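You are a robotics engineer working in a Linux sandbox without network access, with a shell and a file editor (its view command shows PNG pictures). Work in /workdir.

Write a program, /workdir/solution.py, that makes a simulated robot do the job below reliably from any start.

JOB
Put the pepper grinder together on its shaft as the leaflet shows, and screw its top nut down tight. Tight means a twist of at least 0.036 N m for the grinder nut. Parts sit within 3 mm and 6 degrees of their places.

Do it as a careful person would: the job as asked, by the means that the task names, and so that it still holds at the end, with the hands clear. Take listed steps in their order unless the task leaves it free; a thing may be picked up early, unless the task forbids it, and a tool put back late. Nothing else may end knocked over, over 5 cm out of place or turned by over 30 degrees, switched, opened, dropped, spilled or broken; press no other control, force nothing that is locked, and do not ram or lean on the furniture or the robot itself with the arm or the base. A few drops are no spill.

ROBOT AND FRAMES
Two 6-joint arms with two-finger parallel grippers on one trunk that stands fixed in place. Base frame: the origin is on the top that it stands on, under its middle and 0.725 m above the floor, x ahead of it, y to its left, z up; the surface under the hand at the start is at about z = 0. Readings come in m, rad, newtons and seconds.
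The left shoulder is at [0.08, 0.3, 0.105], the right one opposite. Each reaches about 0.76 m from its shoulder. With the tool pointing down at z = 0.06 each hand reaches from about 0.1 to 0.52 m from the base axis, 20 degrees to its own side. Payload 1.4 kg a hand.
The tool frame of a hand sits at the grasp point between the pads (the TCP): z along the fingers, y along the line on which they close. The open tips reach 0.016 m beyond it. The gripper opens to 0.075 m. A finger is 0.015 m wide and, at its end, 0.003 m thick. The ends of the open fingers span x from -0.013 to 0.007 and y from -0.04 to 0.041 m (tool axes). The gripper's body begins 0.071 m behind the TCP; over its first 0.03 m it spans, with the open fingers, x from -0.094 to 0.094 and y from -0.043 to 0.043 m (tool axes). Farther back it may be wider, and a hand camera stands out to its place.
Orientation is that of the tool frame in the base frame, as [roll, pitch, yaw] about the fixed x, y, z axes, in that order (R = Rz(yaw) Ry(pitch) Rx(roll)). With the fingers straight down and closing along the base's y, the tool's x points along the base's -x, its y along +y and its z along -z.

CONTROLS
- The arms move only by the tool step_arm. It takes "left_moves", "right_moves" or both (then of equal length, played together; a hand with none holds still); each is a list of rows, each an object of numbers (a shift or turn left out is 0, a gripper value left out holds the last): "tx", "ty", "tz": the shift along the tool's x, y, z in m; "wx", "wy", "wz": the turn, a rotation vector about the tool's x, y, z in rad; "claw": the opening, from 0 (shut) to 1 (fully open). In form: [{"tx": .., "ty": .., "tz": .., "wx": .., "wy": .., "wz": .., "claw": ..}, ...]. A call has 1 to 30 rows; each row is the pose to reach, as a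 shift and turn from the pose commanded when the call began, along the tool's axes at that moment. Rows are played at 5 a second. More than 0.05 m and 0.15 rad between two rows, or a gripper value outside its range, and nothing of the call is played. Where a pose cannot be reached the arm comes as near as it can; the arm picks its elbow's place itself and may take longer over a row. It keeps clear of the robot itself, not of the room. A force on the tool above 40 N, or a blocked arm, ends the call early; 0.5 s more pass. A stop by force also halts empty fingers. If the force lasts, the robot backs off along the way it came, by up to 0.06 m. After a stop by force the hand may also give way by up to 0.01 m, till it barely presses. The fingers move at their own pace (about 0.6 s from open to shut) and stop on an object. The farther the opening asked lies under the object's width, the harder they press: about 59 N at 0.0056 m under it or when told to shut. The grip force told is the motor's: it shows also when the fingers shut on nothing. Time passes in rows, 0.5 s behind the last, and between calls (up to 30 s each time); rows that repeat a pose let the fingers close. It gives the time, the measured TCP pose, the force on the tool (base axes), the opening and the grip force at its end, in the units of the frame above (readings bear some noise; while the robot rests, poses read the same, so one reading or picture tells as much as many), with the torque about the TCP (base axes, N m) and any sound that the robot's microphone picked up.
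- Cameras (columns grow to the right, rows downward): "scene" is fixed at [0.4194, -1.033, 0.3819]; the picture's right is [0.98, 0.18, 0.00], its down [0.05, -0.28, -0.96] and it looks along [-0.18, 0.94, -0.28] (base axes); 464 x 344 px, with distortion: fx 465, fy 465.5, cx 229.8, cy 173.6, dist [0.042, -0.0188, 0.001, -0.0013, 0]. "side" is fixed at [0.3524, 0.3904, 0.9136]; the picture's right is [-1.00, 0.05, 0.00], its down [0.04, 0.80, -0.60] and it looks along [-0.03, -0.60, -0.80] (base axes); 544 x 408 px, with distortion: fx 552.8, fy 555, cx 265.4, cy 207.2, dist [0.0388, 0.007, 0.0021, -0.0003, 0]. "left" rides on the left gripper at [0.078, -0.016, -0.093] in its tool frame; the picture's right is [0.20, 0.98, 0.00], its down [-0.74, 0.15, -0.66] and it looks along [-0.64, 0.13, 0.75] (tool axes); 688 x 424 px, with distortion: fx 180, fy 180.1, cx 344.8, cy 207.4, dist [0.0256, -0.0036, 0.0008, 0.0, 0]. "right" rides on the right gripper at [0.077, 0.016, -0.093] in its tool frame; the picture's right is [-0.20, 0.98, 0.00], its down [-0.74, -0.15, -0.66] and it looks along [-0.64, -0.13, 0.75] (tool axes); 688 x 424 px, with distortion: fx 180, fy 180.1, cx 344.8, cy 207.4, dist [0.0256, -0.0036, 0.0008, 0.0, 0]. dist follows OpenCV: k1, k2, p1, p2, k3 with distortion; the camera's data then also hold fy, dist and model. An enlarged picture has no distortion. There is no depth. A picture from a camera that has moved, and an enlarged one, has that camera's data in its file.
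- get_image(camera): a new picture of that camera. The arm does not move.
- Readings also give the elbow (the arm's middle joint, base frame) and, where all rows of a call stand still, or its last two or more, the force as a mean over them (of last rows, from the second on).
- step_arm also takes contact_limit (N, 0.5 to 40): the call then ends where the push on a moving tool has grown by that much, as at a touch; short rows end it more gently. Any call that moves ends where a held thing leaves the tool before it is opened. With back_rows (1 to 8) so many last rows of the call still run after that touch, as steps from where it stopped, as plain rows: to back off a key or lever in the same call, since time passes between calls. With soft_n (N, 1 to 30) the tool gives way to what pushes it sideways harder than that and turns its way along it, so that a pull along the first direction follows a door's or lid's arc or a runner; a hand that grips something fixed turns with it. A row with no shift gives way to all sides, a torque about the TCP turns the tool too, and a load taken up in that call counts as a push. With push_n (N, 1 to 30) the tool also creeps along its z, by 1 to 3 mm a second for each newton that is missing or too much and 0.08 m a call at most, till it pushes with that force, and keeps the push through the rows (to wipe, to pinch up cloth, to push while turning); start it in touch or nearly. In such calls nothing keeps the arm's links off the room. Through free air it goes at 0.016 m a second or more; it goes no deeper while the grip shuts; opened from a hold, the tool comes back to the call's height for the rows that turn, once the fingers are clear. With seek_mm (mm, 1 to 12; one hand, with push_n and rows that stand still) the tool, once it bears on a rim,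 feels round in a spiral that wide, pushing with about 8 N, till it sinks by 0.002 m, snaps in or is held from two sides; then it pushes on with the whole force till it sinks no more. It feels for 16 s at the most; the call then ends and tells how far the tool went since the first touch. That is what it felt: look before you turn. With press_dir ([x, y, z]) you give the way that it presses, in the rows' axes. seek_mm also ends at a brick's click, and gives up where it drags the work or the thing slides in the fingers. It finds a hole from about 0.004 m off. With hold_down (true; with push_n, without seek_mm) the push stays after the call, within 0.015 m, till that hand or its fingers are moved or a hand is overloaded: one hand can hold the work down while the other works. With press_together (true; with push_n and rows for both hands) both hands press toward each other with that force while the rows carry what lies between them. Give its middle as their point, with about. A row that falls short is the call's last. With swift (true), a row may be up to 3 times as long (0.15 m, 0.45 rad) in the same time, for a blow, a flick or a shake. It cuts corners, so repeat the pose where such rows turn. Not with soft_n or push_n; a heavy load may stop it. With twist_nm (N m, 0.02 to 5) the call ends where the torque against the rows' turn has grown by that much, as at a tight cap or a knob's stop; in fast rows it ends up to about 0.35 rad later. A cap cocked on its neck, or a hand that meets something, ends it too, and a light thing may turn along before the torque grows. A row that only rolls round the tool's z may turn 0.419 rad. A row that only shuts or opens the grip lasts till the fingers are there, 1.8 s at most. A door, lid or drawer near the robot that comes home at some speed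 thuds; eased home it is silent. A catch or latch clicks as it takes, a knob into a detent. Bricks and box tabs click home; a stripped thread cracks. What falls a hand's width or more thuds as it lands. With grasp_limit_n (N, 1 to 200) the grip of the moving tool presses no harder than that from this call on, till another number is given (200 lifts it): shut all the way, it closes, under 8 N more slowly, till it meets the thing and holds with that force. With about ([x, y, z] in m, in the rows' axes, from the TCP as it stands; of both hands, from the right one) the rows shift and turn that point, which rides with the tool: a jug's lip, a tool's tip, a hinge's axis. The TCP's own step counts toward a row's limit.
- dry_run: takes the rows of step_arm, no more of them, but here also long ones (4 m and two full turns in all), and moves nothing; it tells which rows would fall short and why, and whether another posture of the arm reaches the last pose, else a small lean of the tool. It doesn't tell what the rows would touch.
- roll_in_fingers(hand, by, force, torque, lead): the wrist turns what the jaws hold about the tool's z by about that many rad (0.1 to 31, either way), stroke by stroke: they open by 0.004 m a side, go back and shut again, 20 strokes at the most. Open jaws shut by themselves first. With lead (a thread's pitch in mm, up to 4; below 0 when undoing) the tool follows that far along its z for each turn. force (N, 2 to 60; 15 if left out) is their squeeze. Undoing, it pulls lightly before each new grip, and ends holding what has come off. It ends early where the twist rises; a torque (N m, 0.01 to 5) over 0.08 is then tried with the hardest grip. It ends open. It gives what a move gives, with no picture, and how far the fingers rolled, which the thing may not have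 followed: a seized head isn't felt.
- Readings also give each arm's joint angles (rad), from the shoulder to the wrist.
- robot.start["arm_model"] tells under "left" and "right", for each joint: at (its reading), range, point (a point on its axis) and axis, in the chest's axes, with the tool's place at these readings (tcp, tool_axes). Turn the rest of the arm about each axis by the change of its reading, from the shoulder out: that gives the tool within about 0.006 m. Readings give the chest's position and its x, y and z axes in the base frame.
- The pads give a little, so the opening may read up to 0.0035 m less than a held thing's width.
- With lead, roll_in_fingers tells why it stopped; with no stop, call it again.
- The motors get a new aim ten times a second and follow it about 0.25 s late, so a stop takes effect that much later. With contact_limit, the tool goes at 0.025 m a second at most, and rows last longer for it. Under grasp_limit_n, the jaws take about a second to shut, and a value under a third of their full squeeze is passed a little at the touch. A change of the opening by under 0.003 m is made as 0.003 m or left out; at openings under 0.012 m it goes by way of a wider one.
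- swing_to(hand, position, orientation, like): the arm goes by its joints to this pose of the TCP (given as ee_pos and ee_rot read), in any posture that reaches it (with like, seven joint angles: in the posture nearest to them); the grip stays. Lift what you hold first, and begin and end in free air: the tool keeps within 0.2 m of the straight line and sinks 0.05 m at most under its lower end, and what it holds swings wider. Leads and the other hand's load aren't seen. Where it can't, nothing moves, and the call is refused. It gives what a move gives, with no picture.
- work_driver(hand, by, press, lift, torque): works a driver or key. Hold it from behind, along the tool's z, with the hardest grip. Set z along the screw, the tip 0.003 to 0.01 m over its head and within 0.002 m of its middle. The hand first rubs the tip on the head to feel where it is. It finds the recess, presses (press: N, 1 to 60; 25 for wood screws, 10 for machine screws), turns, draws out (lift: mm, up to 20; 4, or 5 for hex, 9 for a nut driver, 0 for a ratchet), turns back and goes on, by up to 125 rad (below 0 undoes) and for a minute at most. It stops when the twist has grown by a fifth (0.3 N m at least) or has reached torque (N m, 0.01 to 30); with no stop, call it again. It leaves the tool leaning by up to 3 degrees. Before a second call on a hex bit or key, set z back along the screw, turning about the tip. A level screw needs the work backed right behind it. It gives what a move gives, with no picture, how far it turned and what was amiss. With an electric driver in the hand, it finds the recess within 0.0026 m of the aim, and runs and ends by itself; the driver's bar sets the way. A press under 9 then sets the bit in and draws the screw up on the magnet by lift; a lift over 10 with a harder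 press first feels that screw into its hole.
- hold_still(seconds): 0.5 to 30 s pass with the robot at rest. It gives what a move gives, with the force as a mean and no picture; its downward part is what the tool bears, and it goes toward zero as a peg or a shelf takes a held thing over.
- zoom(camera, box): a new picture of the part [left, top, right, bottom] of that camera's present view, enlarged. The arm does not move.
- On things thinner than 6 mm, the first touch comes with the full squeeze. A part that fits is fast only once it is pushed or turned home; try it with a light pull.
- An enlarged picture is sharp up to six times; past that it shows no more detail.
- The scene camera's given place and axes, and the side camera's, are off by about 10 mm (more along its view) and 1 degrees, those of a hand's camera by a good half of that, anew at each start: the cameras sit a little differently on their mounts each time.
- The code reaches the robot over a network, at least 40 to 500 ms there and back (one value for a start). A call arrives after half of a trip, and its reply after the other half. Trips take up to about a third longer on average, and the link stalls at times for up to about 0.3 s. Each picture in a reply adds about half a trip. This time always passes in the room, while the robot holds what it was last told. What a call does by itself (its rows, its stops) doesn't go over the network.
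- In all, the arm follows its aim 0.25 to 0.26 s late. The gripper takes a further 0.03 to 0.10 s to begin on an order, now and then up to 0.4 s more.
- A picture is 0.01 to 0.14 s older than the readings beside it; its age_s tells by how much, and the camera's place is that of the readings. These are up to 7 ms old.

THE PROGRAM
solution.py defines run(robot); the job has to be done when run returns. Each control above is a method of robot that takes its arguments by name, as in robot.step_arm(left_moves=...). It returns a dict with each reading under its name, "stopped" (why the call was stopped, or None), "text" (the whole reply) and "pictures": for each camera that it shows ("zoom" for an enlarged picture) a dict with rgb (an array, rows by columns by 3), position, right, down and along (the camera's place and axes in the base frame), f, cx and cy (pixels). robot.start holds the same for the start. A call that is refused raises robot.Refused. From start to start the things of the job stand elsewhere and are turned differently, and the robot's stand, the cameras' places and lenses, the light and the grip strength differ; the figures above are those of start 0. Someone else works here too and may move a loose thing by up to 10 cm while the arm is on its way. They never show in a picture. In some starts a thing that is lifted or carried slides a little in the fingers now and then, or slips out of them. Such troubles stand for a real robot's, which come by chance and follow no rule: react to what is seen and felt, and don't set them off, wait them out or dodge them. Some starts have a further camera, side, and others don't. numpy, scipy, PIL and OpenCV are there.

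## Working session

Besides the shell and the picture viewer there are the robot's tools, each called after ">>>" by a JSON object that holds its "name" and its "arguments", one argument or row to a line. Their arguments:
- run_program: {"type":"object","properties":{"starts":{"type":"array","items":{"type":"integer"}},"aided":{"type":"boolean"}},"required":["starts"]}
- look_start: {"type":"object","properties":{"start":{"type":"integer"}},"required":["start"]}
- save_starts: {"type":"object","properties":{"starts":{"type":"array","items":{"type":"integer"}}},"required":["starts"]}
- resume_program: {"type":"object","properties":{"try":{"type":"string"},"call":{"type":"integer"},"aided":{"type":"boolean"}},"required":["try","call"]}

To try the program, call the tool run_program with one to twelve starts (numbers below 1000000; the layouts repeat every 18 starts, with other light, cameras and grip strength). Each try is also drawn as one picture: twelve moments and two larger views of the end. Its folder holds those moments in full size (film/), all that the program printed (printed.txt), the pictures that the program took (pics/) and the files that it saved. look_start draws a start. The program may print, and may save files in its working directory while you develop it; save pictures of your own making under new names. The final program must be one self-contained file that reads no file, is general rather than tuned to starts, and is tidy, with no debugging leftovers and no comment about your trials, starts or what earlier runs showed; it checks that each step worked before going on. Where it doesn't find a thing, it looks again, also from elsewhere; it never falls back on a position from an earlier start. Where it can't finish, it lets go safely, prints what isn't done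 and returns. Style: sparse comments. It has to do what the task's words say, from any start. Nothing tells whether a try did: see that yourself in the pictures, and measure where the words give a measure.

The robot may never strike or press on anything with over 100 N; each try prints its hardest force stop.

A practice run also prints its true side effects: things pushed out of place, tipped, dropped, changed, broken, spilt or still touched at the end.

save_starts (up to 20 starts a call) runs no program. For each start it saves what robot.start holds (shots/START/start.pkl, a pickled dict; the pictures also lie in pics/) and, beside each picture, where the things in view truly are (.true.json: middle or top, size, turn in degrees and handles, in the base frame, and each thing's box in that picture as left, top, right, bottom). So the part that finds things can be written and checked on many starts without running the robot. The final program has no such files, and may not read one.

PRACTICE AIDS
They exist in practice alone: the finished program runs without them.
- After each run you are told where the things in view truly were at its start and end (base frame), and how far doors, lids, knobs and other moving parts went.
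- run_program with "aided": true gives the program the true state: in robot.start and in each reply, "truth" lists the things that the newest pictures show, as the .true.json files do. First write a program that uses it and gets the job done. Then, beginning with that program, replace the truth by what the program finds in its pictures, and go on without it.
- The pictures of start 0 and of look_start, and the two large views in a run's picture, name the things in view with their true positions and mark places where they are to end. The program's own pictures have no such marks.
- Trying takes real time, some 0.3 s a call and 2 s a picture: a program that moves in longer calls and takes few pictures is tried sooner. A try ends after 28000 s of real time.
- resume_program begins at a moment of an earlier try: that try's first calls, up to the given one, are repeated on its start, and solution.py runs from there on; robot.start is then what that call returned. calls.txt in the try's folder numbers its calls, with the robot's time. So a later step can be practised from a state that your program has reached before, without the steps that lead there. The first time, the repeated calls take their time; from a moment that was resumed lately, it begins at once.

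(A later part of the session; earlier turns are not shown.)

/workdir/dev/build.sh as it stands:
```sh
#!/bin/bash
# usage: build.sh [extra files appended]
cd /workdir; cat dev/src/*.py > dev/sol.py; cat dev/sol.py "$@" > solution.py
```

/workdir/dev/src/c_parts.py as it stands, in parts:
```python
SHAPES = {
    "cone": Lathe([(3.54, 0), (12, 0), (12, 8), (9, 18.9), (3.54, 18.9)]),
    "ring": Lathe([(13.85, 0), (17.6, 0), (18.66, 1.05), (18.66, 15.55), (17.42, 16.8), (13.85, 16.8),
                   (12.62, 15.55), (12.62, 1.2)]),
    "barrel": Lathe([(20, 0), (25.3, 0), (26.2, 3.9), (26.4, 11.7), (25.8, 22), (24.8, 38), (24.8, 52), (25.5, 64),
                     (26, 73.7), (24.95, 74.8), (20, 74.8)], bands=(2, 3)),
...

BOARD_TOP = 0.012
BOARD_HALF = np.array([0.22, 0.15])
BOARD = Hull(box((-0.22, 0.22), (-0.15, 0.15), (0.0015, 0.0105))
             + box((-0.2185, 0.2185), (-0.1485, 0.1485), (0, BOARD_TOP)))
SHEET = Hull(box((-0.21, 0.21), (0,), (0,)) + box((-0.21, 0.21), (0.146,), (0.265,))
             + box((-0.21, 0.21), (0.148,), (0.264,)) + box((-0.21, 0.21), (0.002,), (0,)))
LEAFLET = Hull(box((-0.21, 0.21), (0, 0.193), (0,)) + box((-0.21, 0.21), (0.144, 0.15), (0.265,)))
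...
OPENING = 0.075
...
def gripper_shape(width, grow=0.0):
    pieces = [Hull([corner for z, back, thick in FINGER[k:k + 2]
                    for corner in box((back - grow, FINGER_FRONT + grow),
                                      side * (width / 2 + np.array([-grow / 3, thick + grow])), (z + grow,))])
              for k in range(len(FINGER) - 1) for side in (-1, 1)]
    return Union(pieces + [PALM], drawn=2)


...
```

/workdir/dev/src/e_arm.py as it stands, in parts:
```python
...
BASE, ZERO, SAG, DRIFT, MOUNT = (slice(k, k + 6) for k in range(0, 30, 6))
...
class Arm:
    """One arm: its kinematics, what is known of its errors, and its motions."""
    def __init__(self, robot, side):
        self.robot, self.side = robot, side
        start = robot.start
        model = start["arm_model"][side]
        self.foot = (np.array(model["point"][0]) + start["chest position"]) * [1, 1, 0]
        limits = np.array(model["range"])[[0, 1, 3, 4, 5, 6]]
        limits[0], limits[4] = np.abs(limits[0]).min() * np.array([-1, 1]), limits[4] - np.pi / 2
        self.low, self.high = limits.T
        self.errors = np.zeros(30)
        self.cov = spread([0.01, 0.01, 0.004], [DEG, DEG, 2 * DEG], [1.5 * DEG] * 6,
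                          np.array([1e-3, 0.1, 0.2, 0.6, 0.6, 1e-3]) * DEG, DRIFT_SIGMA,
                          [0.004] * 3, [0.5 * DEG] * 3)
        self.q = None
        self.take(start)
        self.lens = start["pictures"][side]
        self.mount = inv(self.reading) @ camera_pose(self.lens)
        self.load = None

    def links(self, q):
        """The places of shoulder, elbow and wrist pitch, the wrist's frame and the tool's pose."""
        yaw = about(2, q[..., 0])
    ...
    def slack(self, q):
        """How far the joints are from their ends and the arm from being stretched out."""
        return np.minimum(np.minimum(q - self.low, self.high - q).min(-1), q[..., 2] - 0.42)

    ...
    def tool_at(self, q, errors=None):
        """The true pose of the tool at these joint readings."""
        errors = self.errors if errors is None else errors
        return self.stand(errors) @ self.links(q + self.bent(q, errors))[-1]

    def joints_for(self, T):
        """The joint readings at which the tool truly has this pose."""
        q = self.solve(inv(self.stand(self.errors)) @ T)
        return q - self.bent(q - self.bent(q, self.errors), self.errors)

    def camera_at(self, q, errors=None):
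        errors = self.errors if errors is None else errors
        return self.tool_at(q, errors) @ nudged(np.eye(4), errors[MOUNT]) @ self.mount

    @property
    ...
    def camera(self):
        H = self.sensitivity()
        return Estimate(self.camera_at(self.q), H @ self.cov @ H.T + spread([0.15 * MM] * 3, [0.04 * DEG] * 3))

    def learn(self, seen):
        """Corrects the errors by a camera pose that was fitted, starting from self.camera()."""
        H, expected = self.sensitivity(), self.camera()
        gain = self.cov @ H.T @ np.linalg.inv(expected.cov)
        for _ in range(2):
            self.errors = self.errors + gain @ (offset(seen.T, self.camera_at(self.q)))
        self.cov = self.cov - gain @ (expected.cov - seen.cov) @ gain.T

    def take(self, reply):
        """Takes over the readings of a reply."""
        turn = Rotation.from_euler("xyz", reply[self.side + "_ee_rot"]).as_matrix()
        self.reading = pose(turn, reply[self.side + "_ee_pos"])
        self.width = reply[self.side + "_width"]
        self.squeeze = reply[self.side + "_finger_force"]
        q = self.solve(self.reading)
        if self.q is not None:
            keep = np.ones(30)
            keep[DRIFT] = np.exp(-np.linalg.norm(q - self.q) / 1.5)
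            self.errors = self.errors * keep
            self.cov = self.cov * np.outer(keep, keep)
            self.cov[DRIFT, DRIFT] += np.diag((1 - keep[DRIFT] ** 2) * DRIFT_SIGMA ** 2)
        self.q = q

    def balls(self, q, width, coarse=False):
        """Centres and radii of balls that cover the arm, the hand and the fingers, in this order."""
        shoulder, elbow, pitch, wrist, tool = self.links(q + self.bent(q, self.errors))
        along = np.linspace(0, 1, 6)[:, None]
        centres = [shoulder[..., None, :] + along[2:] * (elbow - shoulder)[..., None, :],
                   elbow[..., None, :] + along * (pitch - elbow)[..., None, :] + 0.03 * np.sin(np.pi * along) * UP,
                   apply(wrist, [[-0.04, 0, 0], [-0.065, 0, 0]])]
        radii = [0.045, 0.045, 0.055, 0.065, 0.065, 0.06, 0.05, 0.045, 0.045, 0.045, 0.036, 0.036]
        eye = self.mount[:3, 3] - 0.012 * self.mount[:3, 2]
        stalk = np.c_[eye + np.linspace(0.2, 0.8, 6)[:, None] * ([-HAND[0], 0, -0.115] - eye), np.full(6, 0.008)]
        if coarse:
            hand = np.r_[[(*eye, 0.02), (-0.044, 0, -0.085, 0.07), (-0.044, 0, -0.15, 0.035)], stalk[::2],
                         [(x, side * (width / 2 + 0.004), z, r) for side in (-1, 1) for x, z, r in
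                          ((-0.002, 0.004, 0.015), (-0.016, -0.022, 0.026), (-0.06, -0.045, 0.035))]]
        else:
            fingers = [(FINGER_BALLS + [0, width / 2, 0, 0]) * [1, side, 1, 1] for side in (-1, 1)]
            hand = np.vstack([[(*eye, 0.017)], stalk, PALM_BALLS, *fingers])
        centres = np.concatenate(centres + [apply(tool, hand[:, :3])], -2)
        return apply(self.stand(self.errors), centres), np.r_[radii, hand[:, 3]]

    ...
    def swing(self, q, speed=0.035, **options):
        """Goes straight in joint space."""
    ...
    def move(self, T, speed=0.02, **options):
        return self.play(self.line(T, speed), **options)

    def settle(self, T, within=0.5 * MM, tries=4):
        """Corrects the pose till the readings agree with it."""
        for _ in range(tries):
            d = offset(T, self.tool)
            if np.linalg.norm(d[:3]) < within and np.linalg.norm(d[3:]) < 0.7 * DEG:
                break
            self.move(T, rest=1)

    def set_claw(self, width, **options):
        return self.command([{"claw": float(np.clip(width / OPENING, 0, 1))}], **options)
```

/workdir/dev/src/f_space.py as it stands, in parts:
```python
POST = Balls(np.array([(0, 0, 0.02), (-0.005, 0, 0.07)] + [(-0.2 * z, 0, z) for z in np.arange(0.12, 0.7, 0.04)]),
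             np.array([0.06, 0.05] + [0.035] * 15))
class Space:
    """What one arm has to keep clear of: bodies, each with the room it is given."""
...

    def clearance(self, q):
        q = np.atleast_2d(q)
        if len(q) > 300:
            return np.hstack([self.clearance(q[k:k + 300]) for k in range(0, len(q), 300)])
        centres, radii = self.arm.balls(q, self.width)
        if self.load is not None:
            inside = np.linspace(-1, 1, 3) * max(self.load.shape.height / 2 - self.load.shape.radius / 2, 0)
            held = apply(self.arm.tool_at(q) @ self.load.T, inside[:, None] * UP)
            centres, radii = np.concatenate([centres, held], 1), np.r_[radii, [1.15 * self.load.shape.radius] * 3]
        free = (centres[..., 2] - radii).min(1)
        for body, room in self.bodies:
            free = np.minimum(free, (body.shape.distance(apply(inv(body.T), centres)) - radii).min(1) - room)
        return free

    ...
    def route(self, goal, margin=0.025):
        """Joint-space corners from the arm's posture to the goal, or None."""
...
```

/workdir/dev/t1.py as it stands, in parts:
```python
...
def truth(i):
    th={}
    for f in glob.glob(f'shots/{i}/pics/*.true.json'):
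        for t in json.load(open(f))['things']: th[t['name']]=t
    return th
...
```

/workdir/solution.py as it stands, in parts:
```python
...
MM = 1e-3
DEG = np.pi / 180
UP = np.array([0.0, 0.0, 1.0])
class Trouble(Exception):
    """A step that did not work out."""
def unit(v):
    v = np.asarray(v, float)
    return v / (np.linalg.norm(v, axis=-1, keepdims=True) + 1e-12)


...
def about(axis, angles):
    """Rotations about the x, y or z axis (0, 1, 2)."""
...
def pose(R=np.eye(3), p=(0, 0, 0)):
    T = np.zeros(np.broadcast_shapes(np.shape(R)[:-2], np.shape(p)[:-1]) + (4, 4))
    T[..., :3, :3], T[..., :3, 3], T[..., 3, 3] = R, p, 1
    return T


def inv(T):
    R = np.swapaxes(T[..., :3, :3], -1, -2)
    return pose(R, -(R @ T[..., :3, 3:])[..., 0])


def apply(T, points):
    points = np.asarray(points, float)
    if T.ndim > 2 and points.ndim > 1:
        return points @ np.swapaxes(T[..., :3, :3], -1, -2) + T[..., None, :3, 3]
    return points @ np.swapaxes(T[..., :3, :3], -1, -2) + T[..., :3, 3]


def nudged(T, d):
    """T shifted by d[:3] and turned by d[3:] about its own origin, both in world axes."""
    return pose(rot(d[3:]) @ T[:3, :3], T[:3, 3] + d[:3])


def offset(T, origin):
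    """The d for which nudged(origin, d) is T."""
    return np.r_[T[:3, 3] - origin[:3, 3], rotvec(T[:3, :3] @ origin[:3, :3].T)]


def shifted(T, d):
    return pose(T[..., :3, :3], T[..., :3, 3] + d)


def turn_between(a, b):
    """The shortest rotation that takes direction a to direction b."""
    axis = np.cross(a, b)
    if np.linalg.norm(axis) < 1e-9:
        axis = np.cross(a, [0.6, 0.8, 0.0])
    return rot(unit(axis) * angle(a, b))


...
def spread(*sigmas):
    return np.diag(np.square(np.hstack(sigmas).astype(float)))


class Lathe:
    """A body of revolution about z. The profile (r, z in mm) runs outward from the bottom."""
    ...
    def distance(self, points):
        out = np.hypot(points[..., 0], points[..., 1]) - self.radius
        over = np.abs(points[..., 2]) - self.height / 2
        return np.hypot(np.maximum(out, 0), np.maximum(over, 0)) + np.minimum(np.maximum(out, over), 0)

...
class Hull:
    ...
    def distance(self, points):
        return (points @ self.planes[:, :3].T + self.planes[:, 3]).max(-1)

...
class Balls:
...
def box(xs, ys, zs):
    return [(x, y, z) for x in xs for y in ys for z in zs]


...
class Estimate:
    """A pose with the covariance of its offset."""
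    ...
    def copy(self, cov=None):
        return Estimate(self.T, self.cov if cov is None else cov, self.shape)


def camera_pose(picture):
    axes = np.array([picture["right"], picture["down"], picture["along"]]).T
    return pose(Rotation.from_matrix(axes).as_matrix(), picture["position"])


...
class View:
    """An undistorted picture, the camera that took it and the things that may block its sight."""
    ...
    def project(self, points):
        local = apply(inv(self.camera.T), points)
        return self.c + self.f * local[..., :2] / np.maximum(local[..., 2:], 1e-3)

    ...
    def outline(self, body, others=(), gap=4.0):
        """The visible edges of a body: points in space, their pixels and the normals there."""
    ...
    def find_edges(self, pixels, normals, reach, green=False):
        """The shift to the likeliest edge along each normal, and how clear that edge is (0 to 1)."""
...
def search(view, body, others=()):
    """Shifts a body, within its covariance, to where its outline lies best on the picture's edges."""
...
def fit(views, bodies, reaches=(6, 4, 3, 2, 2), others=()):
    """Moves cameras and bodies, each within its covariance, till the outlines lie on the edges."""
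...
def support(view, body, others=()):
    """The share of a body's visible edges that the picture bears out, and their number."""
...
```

View /workdir/dev/m.png

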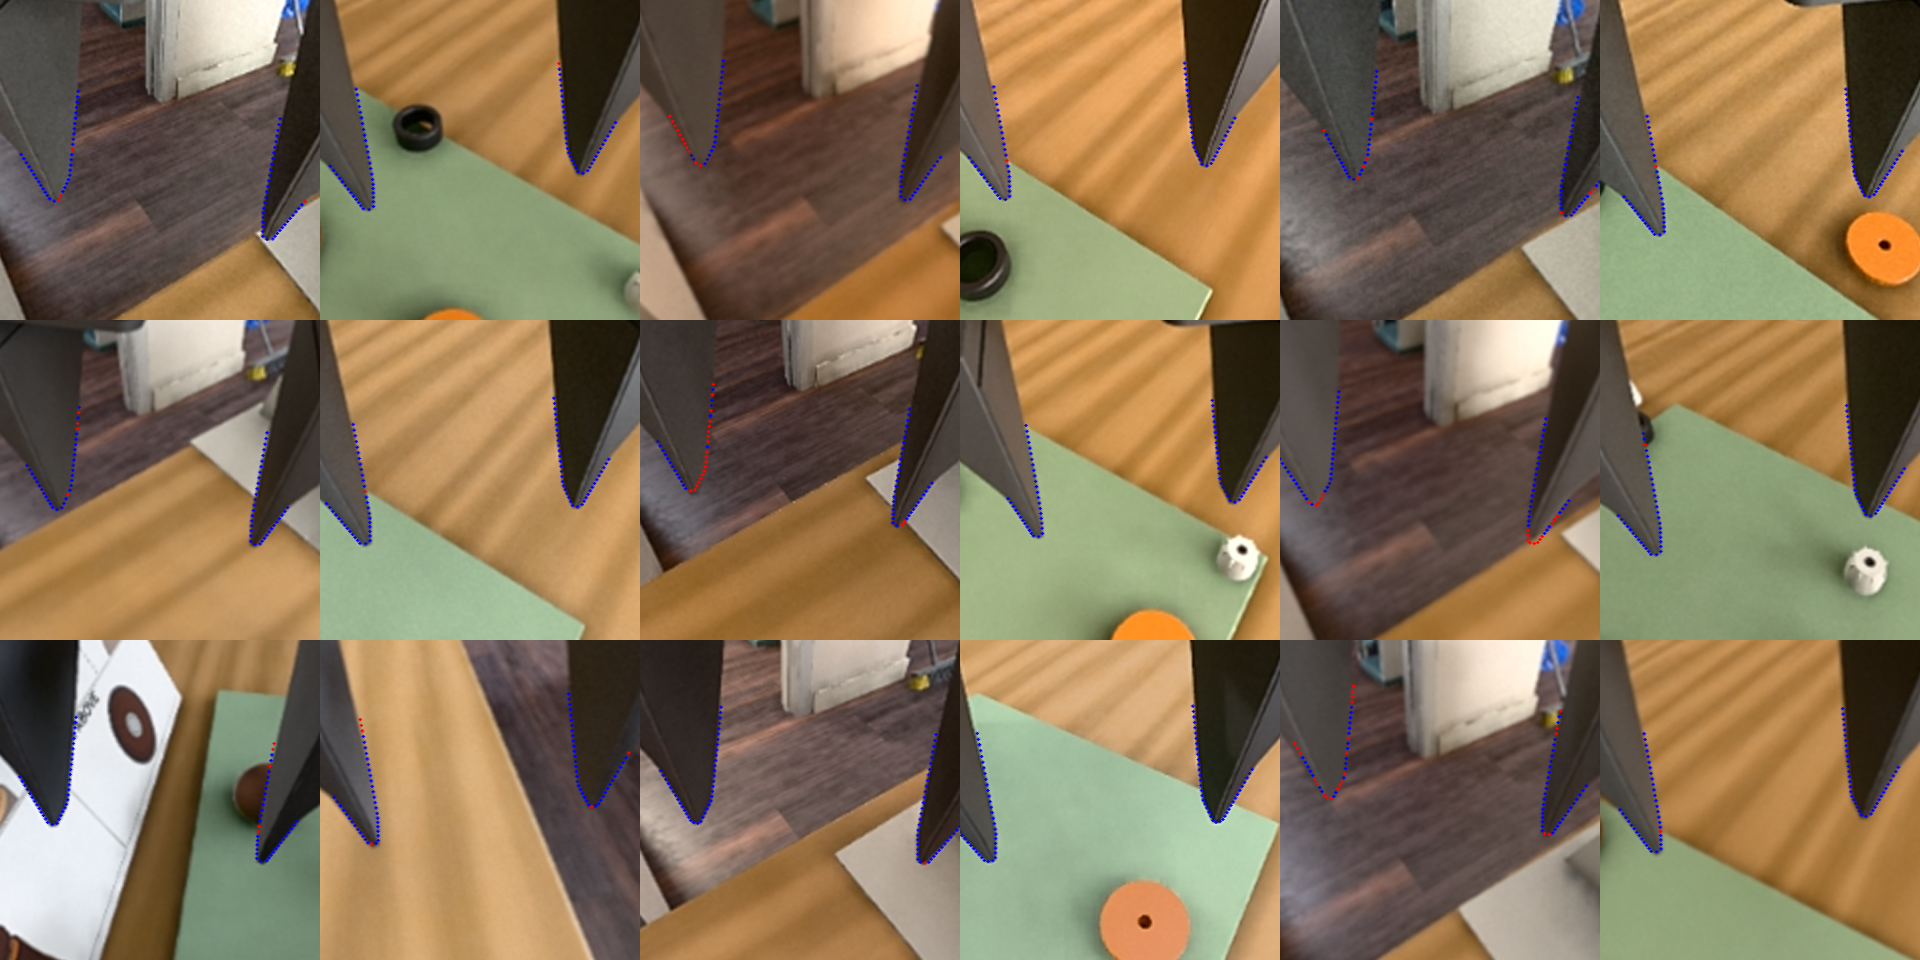

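```bash
cd /workdir; python - <<'EOF'
p='dev/src/e_arm.py'; s=open(p).read()
s=s.replace('''        self.load = None

''','''        self.load = None
        self.find_fingers(self.lens)

''')
s=s.replace('''    def camera_at(self, q, errors=None):
        errors = self.errors if errors is None else errors
        return self.tool_at(q, errors) @ nudged(np.eye(4), errors[MOUNT]) @ self.mount
''','''    def eye(self, errors=None):
        """The true pose of the camera in the tool's frame."""
        return nudged(np.eye(4), (self.errors if errors is None else errors)[MOUNT]) @ self.mount

    def camera_at(self, q, errors=None):
        return self.tool_at(q, errors) @ self.eye(errors)
''')
s=s.replace('''    def take(self, reply):''','''    def find_fingers(self, picture):
        """Corrects the camera's mount by where its picture shows the open fingers."""
        view, k = View(picture, Estimate(self.eye())), slice(MOUNT.start, MOUNT.start + 3)
        fingers = Estimate(np.eye(4), spread([0.004] * 3, [1e-4] * 3), gripper_shape(self.width))
        search(view, fingers)
        fit([view], [fingers], (4, 3, 2, 2, 2))
        if support(view, fingers)[0] > 0.5:
            gain = self.cov[:, k] @ np.linalg.inv(self.cov[k, k] + 4 * fingers.cov[:3, :3] + spread([0.3 * MM] * 3))
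            self.errors = self.errors - gain @ fingers.at
            self.cov = self.cov - gain @ self.cov[k]

    def take(self, reply):''')
s=s.replace("eye = self.mount[:3, 3] - 0.012 * self.mount[:3, 2]","eye = apply(self.eye(), [0, 0, -0.012])")
open(p,'w').write(s)
p='dev/src/f_space.py'; s=open(p).read()
s=s.replace('''    def clearance(self, q):
        q = np.atleast_2d(q)
        if len(q) > 300:
            return np.hstack([self.clearance(q[k:k + 300]) for k in range(0, len(q), 300)])
''','''    def clearance(self, q, snug=1.0):
        """The least gap in each posture; gaps to the table and to bodies without room count snug times."""
        q = np.atleast_2d(q)
        if len(q) > 300:
            return np.hstack([self.clearance(q[k:k + 300], snug) for k in range(0, len(q), 300)])
''')
s=s.replace('''        free = (centres[..., 2] - radii).min(1)
        for body, room in self.bodies:
            free = np.minimum(free, (body.shape.distance(apply(inv(body.T), centres)) - radii).min(1) - room)
''','''        free = (centres[..., 2] - radii).min(1) * snug
        for body, room in self.bodies:
            gap = (body.shape.distance(apply(inv(body.T), centres)) - radii).min(1)
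            free = np.minimum(free, gap - room if room else gap * snug)
''')
open(p,'w').write(s)
p='dev/src/c_parts.py'; s=open(p).read()
s=s.replace('''BOARD_TOP = 0.012''','''ORDER = ("cone", "ring", "barrel", "guide", "collar", "head", "nut")
DISC = Lathe([(0, 0), (29, 0), (29, 12.3), (0, 12.3)])
SHAFT = Lathe([(0, 0), (3, 0), (3, 135.7), (0, 135.7)])
# How high above the foot's underside each part's underside sits, and where along the part it is held.
SEAT = dict(cone=0.0123, ring=0.0123, barrel=0.0123, guide=0.078, collar=0.0936, head=0.0936, nut=0.1248)
HELD_AT = dict(cone=0.0078, ring=0.0084, barrel=0.032, guide=0.0095, collar=0.008, head=0.011, nut=0.0082)

BOARD_TOP = 0.012''')
open(p,'w').write(s)
EOF
cat > dev/src/g_scene.py <<'EOF'


def hand_poses(headings, leans):
    """Turns of the tool with its fingers leaning forward from straight down and closing level."""
    return about(2, headings) @ about(1, np.pi - leans)


class Scene:
    """What is known of the things on the table, and the looking that keeps it true."""

    def __init__(self, robot):
        self.robot = robot
        self.arms = [Arm(robot, side) for side in ("right", "left")]
        self.board = self.leaflet = self.foot = None
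        self.loose, self.stack = {}, {}

    def standing(self):
        return [*self.loose.values(), *self.stack.values()] + [self.foot] * (self.foot is not None)

    def other_arm(self, arm):
        other = self.arms[arm is self.arms[0]]
        return Estimate(np.eye(4), None, Balls(*other.balls(other.q, other.width, coarse=True)))

    def space(self, arm, width=None, load=None, snug=None):
        bodies = [(self.board, 0), (Estimate(self.leaflet.T, None, LEAFLET), 0.004),
                  (Estimate(np.eye(4), None, POST), 0.015), (self.other_arm(arm), 0.03)]
        bodies += [(part, 0 if part is snug else 0.003) for part in self.loose.values()]
        bodies += [(part, 0) for part in self.stack.values()]
        if self.foot is not None:
            disc = self.foot.T @ pose(p=[0, 0, (DISC.height - SHAFT.height) / 2])
            bodies += [(Estimate(disc, None, DISC), 0), (Estimate(self.foot.T, None, SHAFT), 0)]
        return Space(arm, bodies, arm.width if width is None else width, load)

    def travel(self, arm, q, margin=0.025):
        """Takes the arm round everything known to this posture."""
        corners = self.space(arm, load=arm.load).route(q, margin)
        if corners is None:
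            raise Trouble("no clear way for the arm")
        for k, corner in enumerate(corners):
            if arm.swing(corner, rest=int(k == len(corners) - 1)):
                raise Trouble("the arm was stopped on its way")

    def picture(self, arm, camera, points=None):
        """A new view of the hand's camera: the whole picture, or enlarged round these points."""
        if points is None:
            picture = self.robot.get_image(camera=arm.side)["pictures"][arm.side]
        else:
            local, lens = apply(inv(camera.T), points), arm.lens
            flat = local[:, :2] / np.maximum(local[:, 2:], 0.02)
            pixels = [lens["cx"], lens["cy"]] + lens["f"] * flat * (1 + lens["dist"][0] * (flat ** 2).sum(1, keepdims=True))
            size = np.array(lens["rgb"].shape[1::-1])
            half = size * np.clip((np.ptp(pixels, axis=0) / size).max(), 1 / 6, 0.9) / 2
            middle = np.clip((pixels.min(0) + pixels.max(0)) / 2, half, size - half)
            frame = [int(round(x)) for x in np.r_[middle - half, middle + half]]
            picture = self.robot.zoom(camera=arm.side, box=frame)["pictures"]["zoom"]
        hand = Estimate(camera.T @ inv(arm.eye()), None, gripper_shape(arm.width, 0.001))
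        return View(picture, camera, [hand, self.leaflet])

    def look(self, arm):
        """Takes a whole picture and corrects the arm by the board's edges in it."""
        view = self.picture(arm, arm.camera())
        self.align(arm, view)
        return view

    def align(self, arm, view):
        doubt = view.f[0] * np.sqrt(view.camera.cov.diagonal()[3:].max())
        others = self.standing() + [self.held(arm, view.camera)] * (arm.load is not None)
        fit([view], [self.board], [r for r in (30, 20, 12, 8) if r < 6 * doubt + 4] + [5, 3, 2, 2], others)
        arm.learn(view.camera)
        view.blockers[0].T = view.camera.T @ inv(arm.eye())

    def held(self, arm, camera):
        return Estimate(camera.T @ inv(arm.eye()) @ arm.load.T, None, arm.load.shape)

    def viewpoints(self, arm, aim, ranges, margin, count=500):
        """Clear postures from which the camera looks at aim from within these ranges."""
        random = np.random.default_rng(len(self.stack) + int(1e6 * abs(arm.q[0])))
        out = np.arctan2(*(aim - arm.foot)[1::-1])
        R = hand_poses(out + random.uniform(-1.7, 1.7, count), random.uniform(-0.3, 0.9, count))
        sight = unit(np.c_[random.uniform(-0.3, 0, count), random.uniform(-0.25, 0.25, count), np.ones(count)])
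        local = arm.eye()[:3, 3] + sight * random.uniform(*ranges, count)[:, None]
        q = arm.joints_for(pose(R, aim - (R @ local[..., None])[..., 0]))
        q = q[arm.slack(q) > 0.1]
        return q[self.space(arm, load=arm.load).clearance(q) > margin] if len(q) else q
EOF
cat > dev/src/h_work.py <<'EOF'


PINCH = np.array([0.002, 0, 0.0125])
TURNS = np.arange(24) * 15 * DEG
LEANS = np.arange(-24, 24) * 7.5 * DEG


def around(body, extra):
    """The corners of a box round a body."""
    r, h = body.shape.radius + extra, body.shape.height / 2 + extra
    return apply(body.T, box((-r, r), (-r, r), (-h, h)))


def holds(name):
    """Tool poses that pinch a part, in its frame, by turn about its axis and lean toward it."""
    R = hand_poses(TURNS[:, None], LEANS)
    return pose(R, (HELD_AT[name] - SHAPES[name].height / 2) * UP - R @ PINCH)


def backed(T, distance):
    return T @ pose(p=[0, 0, -distance])


class Work:
    def __init__(self, scene):
        self.scene = scene

    def rate(self, space, path):
        """How good each series of tool poses is (first axis: the series' steps); 0 or less if it can't be done."""
        shape, path = path.shape[1:-2], path.reshape(len(path), -1, 4, 4)
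        q = space.arm.joints_for(path)
        score = np.minimum(space.arm.slack(q).min(0) - 0.06, 0.3) / 0.3
        score[np.abs(np.diff(q, axis=0)).max((0, 2)) > 1.0] = 0
        for step in q:
            good = score > 0
            if good.any():
                score[good] = np.minimum(score[good], space.clearance(step[good], snug=8) / 0.02)
        return score.reshape(shape)

    def opening(self, name):
        return min(2 * SHAPES[name].radius + 0.018, OPENING)

    def rate_grasps(self, arm, name, part):
        tools = part.T @ holds(name)
        back = part.shape.bound + 0.025
        path = np.array([tools, backed(tools, back / 2), backed(tools, back), shifted(tools, 0.04 * UP)])
        return self.rate(self.scene.space(arm, self.opening(name), snug=part), path)

    def seat(self, name, lift=0.0):
        """The pose of a part at its place, or so much above it."""
        return self.scene.foot.T @ pose(p=[0, 0, SEAT[name] + lift + (SHAPES[name].height - SHAFT.height) / 2])

    def rate_mounts(self, arm, name, grips):
        """Scores for threading the part with these tool poses in its frame, and how far it has to slide alone."""
        space, top = self.scene.space(arm, self.opening(name)), SHAFT.height - SEAT[name]
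        best, slide = np.zeros(grips.shape[:-2]), np.zeros(grips.shape[:-2])
        for lift in (0.03, 0.024, 0.018, 0.012, 0.007, 0.003, 0.0):
            low = self.seat(name, lift) @ grips
            path = np.array([low, self.seat(name, (lift + top) / 2) @ grips, self.seat(name, top + 0.03) @ grips,
                             backed(low, SHAPES[name].radius + 0.03)])
            score = self.rate(space, path) * (1 - 15 * lift)
            slide[score > best], best = lift, np.maximum(best, score)
        return best, slide
EOF
cat > dev/xjob.py <<'EOF'


# ---- dev only
import pickle, time
from PIL import Image
NAMES={'cone':'grinding cone','ring':'grinding ring','barrel':'grinder barrel','guide':'shaft guide','collar':'drive collar','head':'grinder head','nut':'grinder nut','foot':'grinder foot'}
np.set_printoptions(precision=2,suppress=True,linewidth=200)
class Spy:
    def __init__(s,robot):
        s.r=robot; s.start=robot.start; s.Refused=robot.Refused; s.truth={t['name']:t for t in robot.start.get('truth',[])}; s.log=[]; s.n=0; s.tag=''; s.last=robot.start
    def __getattr__(s,name):
        f=getattr(s.r,name)
        def g(**kw):
            r=f(**kw); s.n+=1
            for t in r.get('truth') or []: s.truth[t['name']]=t
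            if 'clock' in r: s.last=r
            if r.get('stopped'): print('   STOP',s.n,r['stopped'])
            if 'sound' in r.get('text',''): print('   SOUND',s.n,[l for l in r['text'].split('\n') if 'sound' in l])
            for c,p in (r.get('pictures') or {}).items():
                s.log.append(dict(n=s.n,tag=s.tag,cam=kw.get('camera'),pic=p,truth=r.get('truth'),read={k:v for k,v in s.last.items() if k not in('pictures','arm_model','truth','text')}))
            return r
        return g
    def save(s): pickle.dump(dict(start=s.start,pics=s.log,truth=s.truth),open('data.pkl','wb'))
def overlay(view,bodies,name,others=()):
    im=view.rgb.copy()
    for b in bodies:
        P,u,n=view.outline(b,(*bodies,*others),gap=6)
        if len(P)<2: continue
        s,c=view.find_edges(u,n,2,b.shape is BOARD)
        for p,ss,cc in zip(u,s,c): cv2.circle(im,tuple(np.round(p*8).astype(int)),8,(0,0,255) if cc>.3 and abs(ss)<1.2 else (255,0,0),-1,cv2.LINE_AA,3)
    Image.fromarray(im[::-1,::-1]).save(name+'.png')
def true_scene(robot):
    sc=Scene(robot); th=robot.truth; b=th['grinder board']; l=th['grinder leaflet']
    sc.board=Estimate(pose(about(2,b['yaw']*DEG),b['centre'][:2]+[0]),None,BOARD)
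    sc.leaflet=Estimate(pose(about(2,l['yaw']*DEG),l['centre'][:2]+[0])@pose(p=[0,-.0965,0]),None,SHEET)
    for n in ORDER: sc.loose[n]=Estimate(pose(p=th[NAMES[n]]['centre']),None,SHAPES[n])
    sc.foot=Estimate(pose(p=th['grinder foot']['centre'][:2]+[BOARD_TOP+SHAFT.height/2]),spread([.002,.002,2e-4],[2e-3]*3),SHAPES['foot'])
    return sc
def fixed_zoom(robot,cam,P,k=6):
    p=robot.start['pictures'].get(cam)
    if p is None: return
    u=View(p,Estimate(camera_pose(p))).project(np.array(P)); size=np.array(p['rgb'].shape[1::-1]); h=size/k/2; u=np.clip(u,h,size-h)
    r=robot.zoom(camera=cam,box=[int(round(x)) for x in np.r_[u-h,u+h]]); Image.fromarray(r['pictures']['zoom']['rgb']).save(f'f_{robot.n:03d}_{robot.tag}_{cam}.png')
EOF
cat > dev/exp4.py <<'EOF'
def run(robot):
    robot=Spy(robot)
    try: go(robot)
    finally: robot.save()
def go(robot):
    sc=true_scene(robot); w=Work(sc); arm=sc.arms[0]; t0=time.time()
    def ov(view,bodies,others=()): overlay(view,bodies,f'o_{robot.n:03d}_{robot.tag}',others)
    v=View(arm.lens,arm.camera(),[Estimate(arm.tool,None,gripper_shape(arm.width,.003)),sc.leaflet]); sc.align(arm,v)
    been=[arm.q]
    for k in range(4):
        robot.tag=f'cal{k}'
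        q=sc.viewpoints(arm,sc.board.at,(.22,.33),.05); q=q[np.argmax(np.min([np.linalg.norm(q-b,axis=1) for b in been],0)*(np.abs(q[:,5])<1.3))]; been.append(q)
        sc.travel(arm,q,.04); T0=arm.camera_at(arm.q); v=sc.look(arm); print('cal',offset(v.camera.T,T0)*[1e3,1e3,1e3,57,57,57],support(v,sc.board,sc.standing()),'dq',(arm.q-q)*1e3)
        if k==0:
            r=robot.zoom(camera=arm.side,box=[230,90,460,232]); e=arm.errors[MOUNT].copy(); arm.find_fingers(r['pictures']['zoom']); print('mount',e*1e3,arm.errors[MOUNT]*1e3)
        cam=arm.camera(); z=sc.picture(arm,cam,around(sc.foot,.005)); fit([z],[sc.foot],(8,5,3,2,2),sc.standing()); print('  foot',sc.foot.at*1e3,support(z,sc.foot,sc.standing())); ov(z,[sc.foot],sc.standing())
    for name in ORDER:
        part=sc.loose[name]; t=time.time()
        g=w.rate_grasps(arm,name,part); m,slide=w.rate_mounts(arm,name,holds(name))
        both=np.minimum(g,m.max(0))*(1-.3*np.abs(LEANS-35*DEG)); i,j=np.unravel_index(both.argmax(),both.shape)
        print('==',name,'turn',TURNS[i]/DEG,'lean',LEANS[j]/DEG,'score',g[i,j],m[:,j].max(),'slide',slide[m[:,j].argmax(),j],'plan s',time.time()-t,'call',robot.n)
        grip=holds(name)[i,j]; back=part.shape.bound+.025
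        arm.set_claw(w.opening(name))
        sc.travel(arm,arm.joints_for(backed(part.T@grip,back)))
        for stage,dist in (('hover',.0),('at',0.)):
            robot.tag=name+'_'+stage
            if stage=='hover': sc.look(arm)
            cam=arm.camera(); z=sc.picture(arm,cam,around(part,.006)); cov=cam.cov; cam.cov=None; T0=part.T
            part.cov=spread([.003,.003,.0008],[.5*DEG]*3); search(z,part,sc.standing()); fit([z],[part],(5,3,2,2),sc.standing()); ov(z,[part],sc.standing())
            print('  ',stage,part.at*1e3,'moved',(part.at-T0[:3,3])*1e3,support(z,part,sc.standing()),'truth',robot.truth[NAMES[name]]['centre'])
            part.T=pose(p=part.at)
            arm.move(part.T@grip,speed=.012,rest=1); print('     off',offset(arm.tool,part.T@grip)*1e3); arm.settle(part.T@grip); print('     off',offset(arm.tool,part.T@grip)*1e3)
        arm.set_claw(0,grasp_limit_n=20); print('   width',arm.width,arm.squeeze)
        arm.load=Estimate(inv(arm.tool)@part.T,None,part.shape); del sc.loose[name]
        def in_hand(z,sig=.001):
            h=sc.held(arm,z.camera); h.cov=spread([sig]*3,[2*DEG]*3); cov=z.camera.cov; z.camera.cov=None
            search(z,h); fit([z],[h],(5,3,2,2,2)); z.camera.cov=cov; L=arm.eye()@inv(z.camera.T)@h.T
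            print('   in hand',robot.tag,'d',(L[:3,3]-arm.load.at)*1e3,'axis',(L[:3,2]-arm.load.axis)*57,support(z,h),'sd',np.sqrt(np.diag(h.cov))*[1e3,1e3,1e3,57,57,57]); arm.load.T=L; return h
        arm.move(shifted(arm.tool,.04*UP),rest=1); robot.tag=name+'_lift'
        cam=arm.camera(); z=sc.picture(arm,cam,around(sc.held(arm,cam),.004)); h=in_hand(z); ov(z,[h])
        grips=pose(about(2,TURNS))@inv(arm.load.T); m,slide=w.rate_mounts(arm,name,grips); i=m.argmax(); top=SHAFT.height-SEAT[name]
        print('   mount',i,m[i],slide[i])
        def aim(lift):
            T=w.seat(name,lift)@grips[i]; h=T@arm.load.T; goal=w.seat(name,lift)
            return pose(turn_between(h[:3,2],goal[:3,2])@h[:3,:3],goal[:3,3])@inv(arm.load.T)
        sc.travel(arm,arm.joints_for(aim(top+.03)))
        for k,gap in enumerate((.012,.003,.003)):
            robot.tag=f'{name}_tip{k}'
            arm.move(aim(top+gap),speed=.008,rest=1); arm.settle(aim(top+gap))
            if k==0: sc.look(arm)
            cam=arm.camera(); T0=cam.T; tip=apply(sc.foot.T,SHAFT.height/2*UP); h=sc.held(arm,cam)
            z1=sc.picture(arm,cam,np.r_[around(h,.003),[tip-.02*UP]]); z2=sc.picture(arm,cam,around(Estimate(pose(p=sc.foot.at*[1,1,0]+[0,0,.018]),None,DISC),.004))
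            h=in_hand(z1); F0=sc.foot.T; sc.foot.cov=sc.foot.cov+spread([3e-4,3e-4,1e-5],[1e-4]*3)
            fit([z1,z2],[sc.foot],(6,4,3,2,2),sc.standing()+[h]); arm.learn(cam); h=sc.held(arm,cam)
            print('   cam',offset(cam.T,T0)*[1e3,1e3,1e3,57,57,57],'foot',sc.foot.at*1e3,sc.foot.axis*57,support(z1,sc.foot,sc.standing()+[h]),support(z2,sc.foot,sc.standing()+[h]))
            print('   part bottom rel tip',(apply(h.T,-h.shape.height/2*UP)-apply(sc.foot.T,SHAFT.height/2*UP))*1e3,'axis',h.axis*57)
            ov(z1,[sc.foot,h],sc.standing())
            if k==0: overlay(z2,[sc.foot],f'o_{robot.n:03d}_{name}_disc',sc.standing())
            if k==2: fixed_zoom(robot,'scene',tip); fixed_zoom(robot,'side',tip)
        low=max(top-.012,slide[i]); st=arm.move(aim(low),speed=.003,rest=2,contact_limit=8); print('   entered',st,offset(arm.tool,aim(low))*1e3,robot.last['right_force'],'call',robot.n)
        if name=='nut':
            robot.tag='nut_on'; fixed_zoom(robot,'scene',tip); sc.picture(arm,arm.camera(),around(sc.held(arm,arm.camera()),.01)); break
        if st: break
        st=arm.move(aim(slide[i]),speed=.01,rest=2,contact_limit=12); print('   down',st,offset(arm.tool,aim(slide[i]))*1e3,robot.last['right_force'])
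        arm.set_claw(w.opening(name)); arm.load=None
        arm.move(backed(arm.tool,part.shape.radius+.03),rest=1); robot.tag=name+'_seated'
        sc.look(arm); part=sc.stack[name]=Estimate(w.seat(name),spread([.001,.001,.004],[2*DEG]*3),part.shape)
        cam=arm.camera(); cam.cov=None; z=sc.picture(arm,cam,around(part,.012)); search(z,part,sc.standing()); fit([z],[part],(5,3,2,2),sc.standing()); ov(z,[part],sc.standing())
        print('   seated',(part.at-w.seat(name)[:3,3])*1e3,part.axis*57,support(z,part,sc.standing()),robot.truth[NAMES[name]],robot.truth['grinder foot']['centre'],'real',time.time()-t0)
EOF
dev/build.sh dev/xjob.py dev/exp4.py; cat > dev/t6.py <<'EOF'
import sys; sys.path.insert(0,'.')
from solution import *
class R: Refused=Exception
r=R(); r.start=pickle.load(open('runs/007_start0/data.pkl','rb'))['start']; r=Spy(r); sc=true_scene(r); w=Work(sc); arm=sc.arms[0]
t=time.time(); print(len(sc.viewpoints(arm,sc.board.at,(.22,.33),.05)),time.time()-t)
for name in ORDER:
    part=sc.loose[name]; t=time.time()
    g=w.rate_grasps(arm,name,part); m,slide=w.rate_mounts(arm,name,holds(name))
    print(name,time.time()-t); print(LEANS[20:36]/DEG); print(g.max(0)[20:36]); print(m.max(0)[20:36]); print(slide[m.argmax(0),np.arange(48)][20:36]*1e3)
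    del sc.loose[name]; sc.stack[name]=Estimate(w.seat(name),None,part.shape)
EOF
python dev/t6.py
```

```text
67 0.024596214294433594
cone 0.30542802810668945
[-30.  -22.5 -15.   -7.5   0.    7.5  15.   22.5  30.   37.5  45.   52.5  60.   67.5  75.   82.5]
[ 0.66  0.93  1.    1.    1.    1.    1.    1.    1.    1.    1.    1.   -0.06 -0.03 -0.39  0.  ]
[0.2  0.11 0.   0.   0.   0.   0.   0.   0.55 0.64 0.82 1.   0.73 0.   0.   0.  ]
[12.  0.  0.  0.  0.  0.  0.  0. 30. 24. 12.  0. 18.  0.  0.  0.]
ring 0.2775003910064697
[-30.  -22.5 -15.   -7.5   0.    7.5  15.   22.5  30.   37.5  45.   52.5  60.   67.5  75.   82.5]
[ 0.92  0.91  0.74  0.53  0.27  0.34  1.    1.    1.    1.    1.    0.99 -0.16 -0.7  -0.18 -1.55]
[0.2  0.1  0.   0.   0.   0.   0.   0.   0.55 0.64 0.82 1.   0.73 0.   0.   0.  ]
[ 7.  0.  0.  0.  0.  0.  0.  0. 30. 24. 12.  0. 18.  0.  0.  0.]
barrel 0.3313131332397461
[-30.  -22.5 -15.   -7.5   0.    7.5  15.   22.5  30.   37.5  45.   52.5  60.   67.5  75.   82.5]
[ 1.    0.94  0.83  0.68  0.49  0.87  1.    1.    1.    1.    1.    1.   -0.04 -0.03  0.    0.  ]
[0.24 0.05 0.   0.   0.   0.   0.01 0.45 0.9  1.   1.   1.   1.   0.76 0.38 0.  ]
[ 0.  0.  0.  0.  0.  0. 12. 12.  7.  0.  0.  0.  0. 12. 30.  0.]
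guide 0.45429134368896484
[-30.  -22.5 -15.   -7.5   0.    7.5  15.   22.5  30.   37.5  45.   52.5  60.   67.5  75.   82.5]
[ 0.88  0.98  1.    1.    1.    1.    1.    1.    1.    1.    1.    1.   -0.26 -0.05 -0.25  0.  ]
[0.44 0.25 0.04 0.   0.   0.   0.35 0.86 1.   1.   1.   1.   1.   1.   0.82 0.38]
[0. 0. 0. 0. 0. 0. 0. 0. 0. 0. 0. 0. 0. 0. 0. 3.]
collar 0.4518716335296631
[-30.  -22.5 -15.   -7.5   0.    7.5  15.   22.5  30.   37.5  45.   52.5  60.   67.5  75.   82.5]
[ 0.52  0.79  0.96  0.87  0.77  0.96  1.    1.    1.    1.    1.   -0.93 -0.07 -0.71 -0.21 -0.31]
[0.46 0.27 0.06 0.   0.   0.   0.37 0.88 1.   1.   1.   1.   1.   1.   0.97 0.51]
[0. 0. 0. 0. 0. 0. 0. 0. 0. 0. 0. 0. 0. 0. 0. 7.]
head 0.44062280654907227
[-30.  -22.5 -15.   -7.5   0.    7.5  15.   22.5  30.   37.5  45.   52.5  60.   67.5  75.   82.5]
[ 1.    1.    0.98  0.83  0.64  0.91  1.    1.    1.    1.    1.   -0.5  -0.09 -0.23 -1.13  0.  ]
[0.42 0.23 0.02 0.   0.   0.   0.32 0.84 1.   1.   1.   1.   1.   1.   0.85 0.38]
[0. 0. 0. 0. 0. 0. 0. 0. 0. 0. 0. 0. 0. 0. 0. 0.]
nut 0.4543111324310303
[-30.  -22.5 -15.   -7.5   0.    7.5  15.   22.5  30.   37.5  45.   52.5  60.   67.5  75.   82.5]
[ 0.92  1.    1.    1.    1.    1.    1.    1.    1.    1.    1.    1.   -0.04 -0.26 -0.02  0.  ]
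[0.41 0.26 0.05 0.   0.   0.   0.36 0.88 1.   1.   1.   1.   1.   1.   1.   0.66]
[0. 0. 0. 0. 0. 0. 0. 0. 0. 0. 0. 0. 0. 0. 0. 0.]
```

>>> {"name": "run_program", "arguments": {
  "starts": [0],
  "aided": true
}}

```text
start 0: the program crashed; ended at 0 s after 0 calls; force stops 0; side effects: none; picture: runs/008_start0/film.png
truly, at the start (base frame, m): grinding cone middle [0.371, -0.392, 0.022], turned 109.0 degrees; grinding ring middle [0.518, -0.272, 0.021], turned 83.0 degrees; grinder barrel middle [0.255, -0.075, 0.05], turned 110.0 degrees; shaft guide middle [0.356, -0.278, 0.02], turned -123.0 degrees; drive collar middle [0.374, -0.042, 0.02], turned -102.0 degrees; grinder head middle [0.438, -0.18, 0.028], turned -60.0 degrees; grinder nut middle [0.281, -0.32, 0.021], turned -179.0 degrees; grinder foot middle [0.332, -0.163, 0.08], turned -45.0 degrees; grinder board middle [0.325, -0.17, 0.006], turned -45.0 degrees; utility room door lever middle [0.416, 0.549, 0.296], turned to -0.0 degrees (shut 0.0, open 40.0); grinder leaflet middle [0.537, 0.018, 0.133], turned -47.0 degrees
truly, at the end (base frame, m): grinding cone middle [0.371, -0.392, 0.022], turned 109.0 degrees; grinding ring middle [0.518, -0.272, 0.021], turned 83.0 degrees; grinder barrel middle [0.255, -0.075, 0.05], turned 110.0 degrees; shaft guide middle [0.356, -0.278, 0.02], turned -123.0 degrees; drive collar middle [0.374, -0.042, 0.02], turned -102.0 degrees; grinder head middle [0.438, -0.18, 0.028], turned -60.0 degrees; grinder nut middle [0.281, -0.32, 0.021], turned -179.0 degrees; grinder foot middle [0.332, -0.163, 0.08], turned -45.0 degrees; grinder board middle [0.325, -0.17, 0.006], turned -45.0 degrees; utility room door lever middle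 [0.416, 0.549, 0.296], turned to -0.0 degrees (shut 0.0, open 40.0); grinder leaflet middle [0.537, 0.018, 0.133], turned -47.0 degrees
truly, parts that move: utility room door lever turns from 0 (shut) to 40 (open) degrees: -0 at the start, -0 to -0 on the way, -0 at the end
Traceback (most recent call last):
  File "solution.py", line 966, in run
    try: go(robot)
         ~~^^^^^^^
  File "solution.py", line 971, in go
    v=View(arm.lens,arm.camera(),[Estimate(arm.tool,None,gripper_shape(arm.width,.003)),sc.leaflet]); sc.align(arm,v)
                                                                                                      ~~~~~~~~^^^^^^^
  File "solution.py", line 840, in align
    others = self.standing() + [self.held(arm, view.camera)] * (arm.load is not None)
                                ~~~~~~~~~^^^^^^^^^^^^^^^^^^
  File "solution.py", line 846, in held
    return Estimate(camera.T @ inv(arm.eye()) @ arm.load.T, None, arm.load.shape)
                                                ^^^^^^^^^^
AttributeError: 'NoneType' object has no attribute 'T'
```

```bash
cd /workdir; python - <<'EOF'
p='dev/src/g_scene.py'; s=open(p).read()
s=s.replace("others = self.standing() + [self.held(arm, view.camera)] * (arm.load is not None)","others = self.standing() + ([self.held(arm, view.camera)] if arm.load else [])")
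open(p,'w').write(s)
EOF
dev/build.sh dev/xjob.py dev/exp4.py
```

```text
(no output)
```

>>> {"name": "run_program", "arguments": {
  "starts": [0],
  "aided": true
}}

```text
start 0: the program ran to its end; ended at 103 s after 103 calls; force stops 0; side effects: pepper ring is still touched; picture: runs/009_start0/film.png
truly, at the start (base frame, m): grinding cone middle [0.371, -0.392, 0.022], turned 109.0 degrees; grinding ring middle [0.518, -0.272, 0.021], turned 83.0 degrees; grinder barrel middle [0.255, -0.075, 0.05], turned 110.0 degrees; shaft guide middle [0.356, -0.278, 0.02], turned -123.0 degrees; drive collar middle [0.374, -0.042, 0.02], turned -102.0 degrees; grinder head middle [0.438, -0.18, 0.028], turned -60.0 degrees; grinder nut middle [0.281, -0.32, 0.021], turned -179.0 degrees; grinder foot middle [0.332, -0.163, 0.08], turned -45.0 degrees; grinder board middle [0.325, -0.17, 0.006], turned -45.0 degrees; utility room door lever middle [0.416, 0.549, 0.296], turned to -0.0 degrees (shut 0.0, open 40.0); grinder leaflet middle [0.537, 0.018, 0.133], turned -47.0 degrees
truly, at the end (base frame, m): grinding cone middle [0.336, -0.159, 0.036], turned 160.0 degrees; grinding ring middle [0.337, -0.16, 0.157], turned 68.0 degrees; grinder barrel middle [0.255, -0.075, 0.05], turned 110.0 degrees; shaft guide middle [0.356, -0.278, 0.02], turned -123.0 degrees; drive collar middle [0.374, -0.042, 0.02], turned -102.0 degrees; grinder head middle [0.438, -0.18, 0.028], turned -60.0 degrees; grinder nut middle [0.281, -0.32, 0.021], turned -179.0 degrees; grinder foot middle [0.32, -0.168, 0.08], turned -7.0 degrees; grinder board middle [0.325, -0.17, 0.006], turned -45.0 degrees; grinder leaflet middle [0.537, 0.018, 0.133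], turned -47.0 degrees; utility room door lever middle [0.416, 0.549, 0.296], turned to -0.0 degrees (shut 0.0, open 40.0)
truly, parts that move: utility room door lever turns from 0 (shut) to 40 (open) degrees: -0 at the start, -0 to -0 on the way, -0 at the end
-37.07  11.19] [-0.8, -0.9, 5.2] call 54
   down None [-3.61 -0.24  0.43 13.24 -5.58  5.7 ] [-1.5, -0.4, 7.8]
   seated [-0.63  3.64  1.7 ] [-0.08  0.32 57.  ] (0.418231305147044, 211) {'name': 'grinding cone', 'centre': [0.336, -0.159, 0.036], 'size': [0.024, 0.024, 0.019], 'yaw': 160.0, 'tilt': 0, 'foot_top_z': [0.026, 0.045]} [0.32, -0.168, 0.08] real 91.30274796485901
== ring turn 75.0 lean 52.5 score 1.0 1.0 slide 0.0 plan s 0.2842438220977783 call 59
   hover [ 518.45 -273.72   20.25] moved [ 0.45 -1.72 -0.75] (0.7679201972893575, 683) truth [0.518, -0.272, 0.021]
     off [ 0.54  3.4   1.62  1.81 -4.1  -1.75]
     off [-0.33 -0.39  0.79  1.08  2.9  -0.45]
   at [ 518.05 -275.21   20.18] moved [-0.39 -1.48 -0.08] (0.7501497850579438, 494) truth [0.518, -0.272, 0.021]
     off [-0.12  0.23 -0.71  1.75  5.21 -1.24]
     off [ 0.29 -0.38 -0.24  3.36  2.35  0.73]
   width 0.0366 16.0
   in hand ring_lift d [-0.09  0.42 -0.04] axis [ 0.1   0.24 -0.13] (0.7351038952997859, 452) sd [0.07 0.12 0.04 0.14 0.09 1.99]
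   mount 23 1.0 0.0
   in hand ring_tip0 d [-0.06 -0.1   0.07] axis [ 0.03 -0.06 -0.05] (0.7211296299850293, 405) sd [0.09 0.11 0.04 0.13 0.11 1.99]
   cam [-0.53  0.02 -0.45  0.01 -0.05 -0.01] foot [ 334.29 -163.49   79.95] [-0.   -0.13 57.  ] (0.08488824371317837, 115) (0.03731507456417438, 187)
   part bottom rel tip [-1.15 -0.49 10.99] axis [ 0.33  0.02 57.  ]
   in hand ring_tip1 d [ 0.02  0.01 -0.02] axis [-0.    0.05  0.  ] (0.7296300264288433, 453) sd [0.08 0.1  0.03 0.12 0.11 1.99]
   cam [ 0.34 -0.06  0.32  0.01 -0.08 -0.01] foot [ 334.14 -163.42   79.93] [-0.   -0.13 57.  ] (0.04491437628367426, 129) (0.0346896985428571, 205)
   part bottom rel tip [ 0.59 -0.23  3.83] axis [-0.15 -0.24 57.  ]
   in hand ring_tip2 d [ 0.   -0.   -0.03] axis [ 0.02 -0.01 -0.03] (0.7311257095975287, 452) sd [0.08 0.1  0.03 0.12 0.11 1.99]
   cam [ 0.02  0.12  0.26  0.03 -0.06  0.02] foot [ 334.22 -163.51   79.91] [-0.   -0.13 57.  ] (0.04581913969666434, 129) (0.03673029417681195, 209)
   part bottom rel tip [-0.1   0.04  3.31] axis [-0.02 -0.3  57.  ]
   STOP 103 stopped in row 6 (right hand): the force on the tool changed by as much as was asked; the commanded pose now lies on the row's line, as far along as the tool got
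   entered stopped in row 6 (right hand): the force on the tool changed by as much as was asked; the commanded pose now lies on the row's line, as far along as the tool got [ 1.06  1.77 12.68 12.67 -7.27  3.97] [-2.5, 0.0, -2.1] call 103
```

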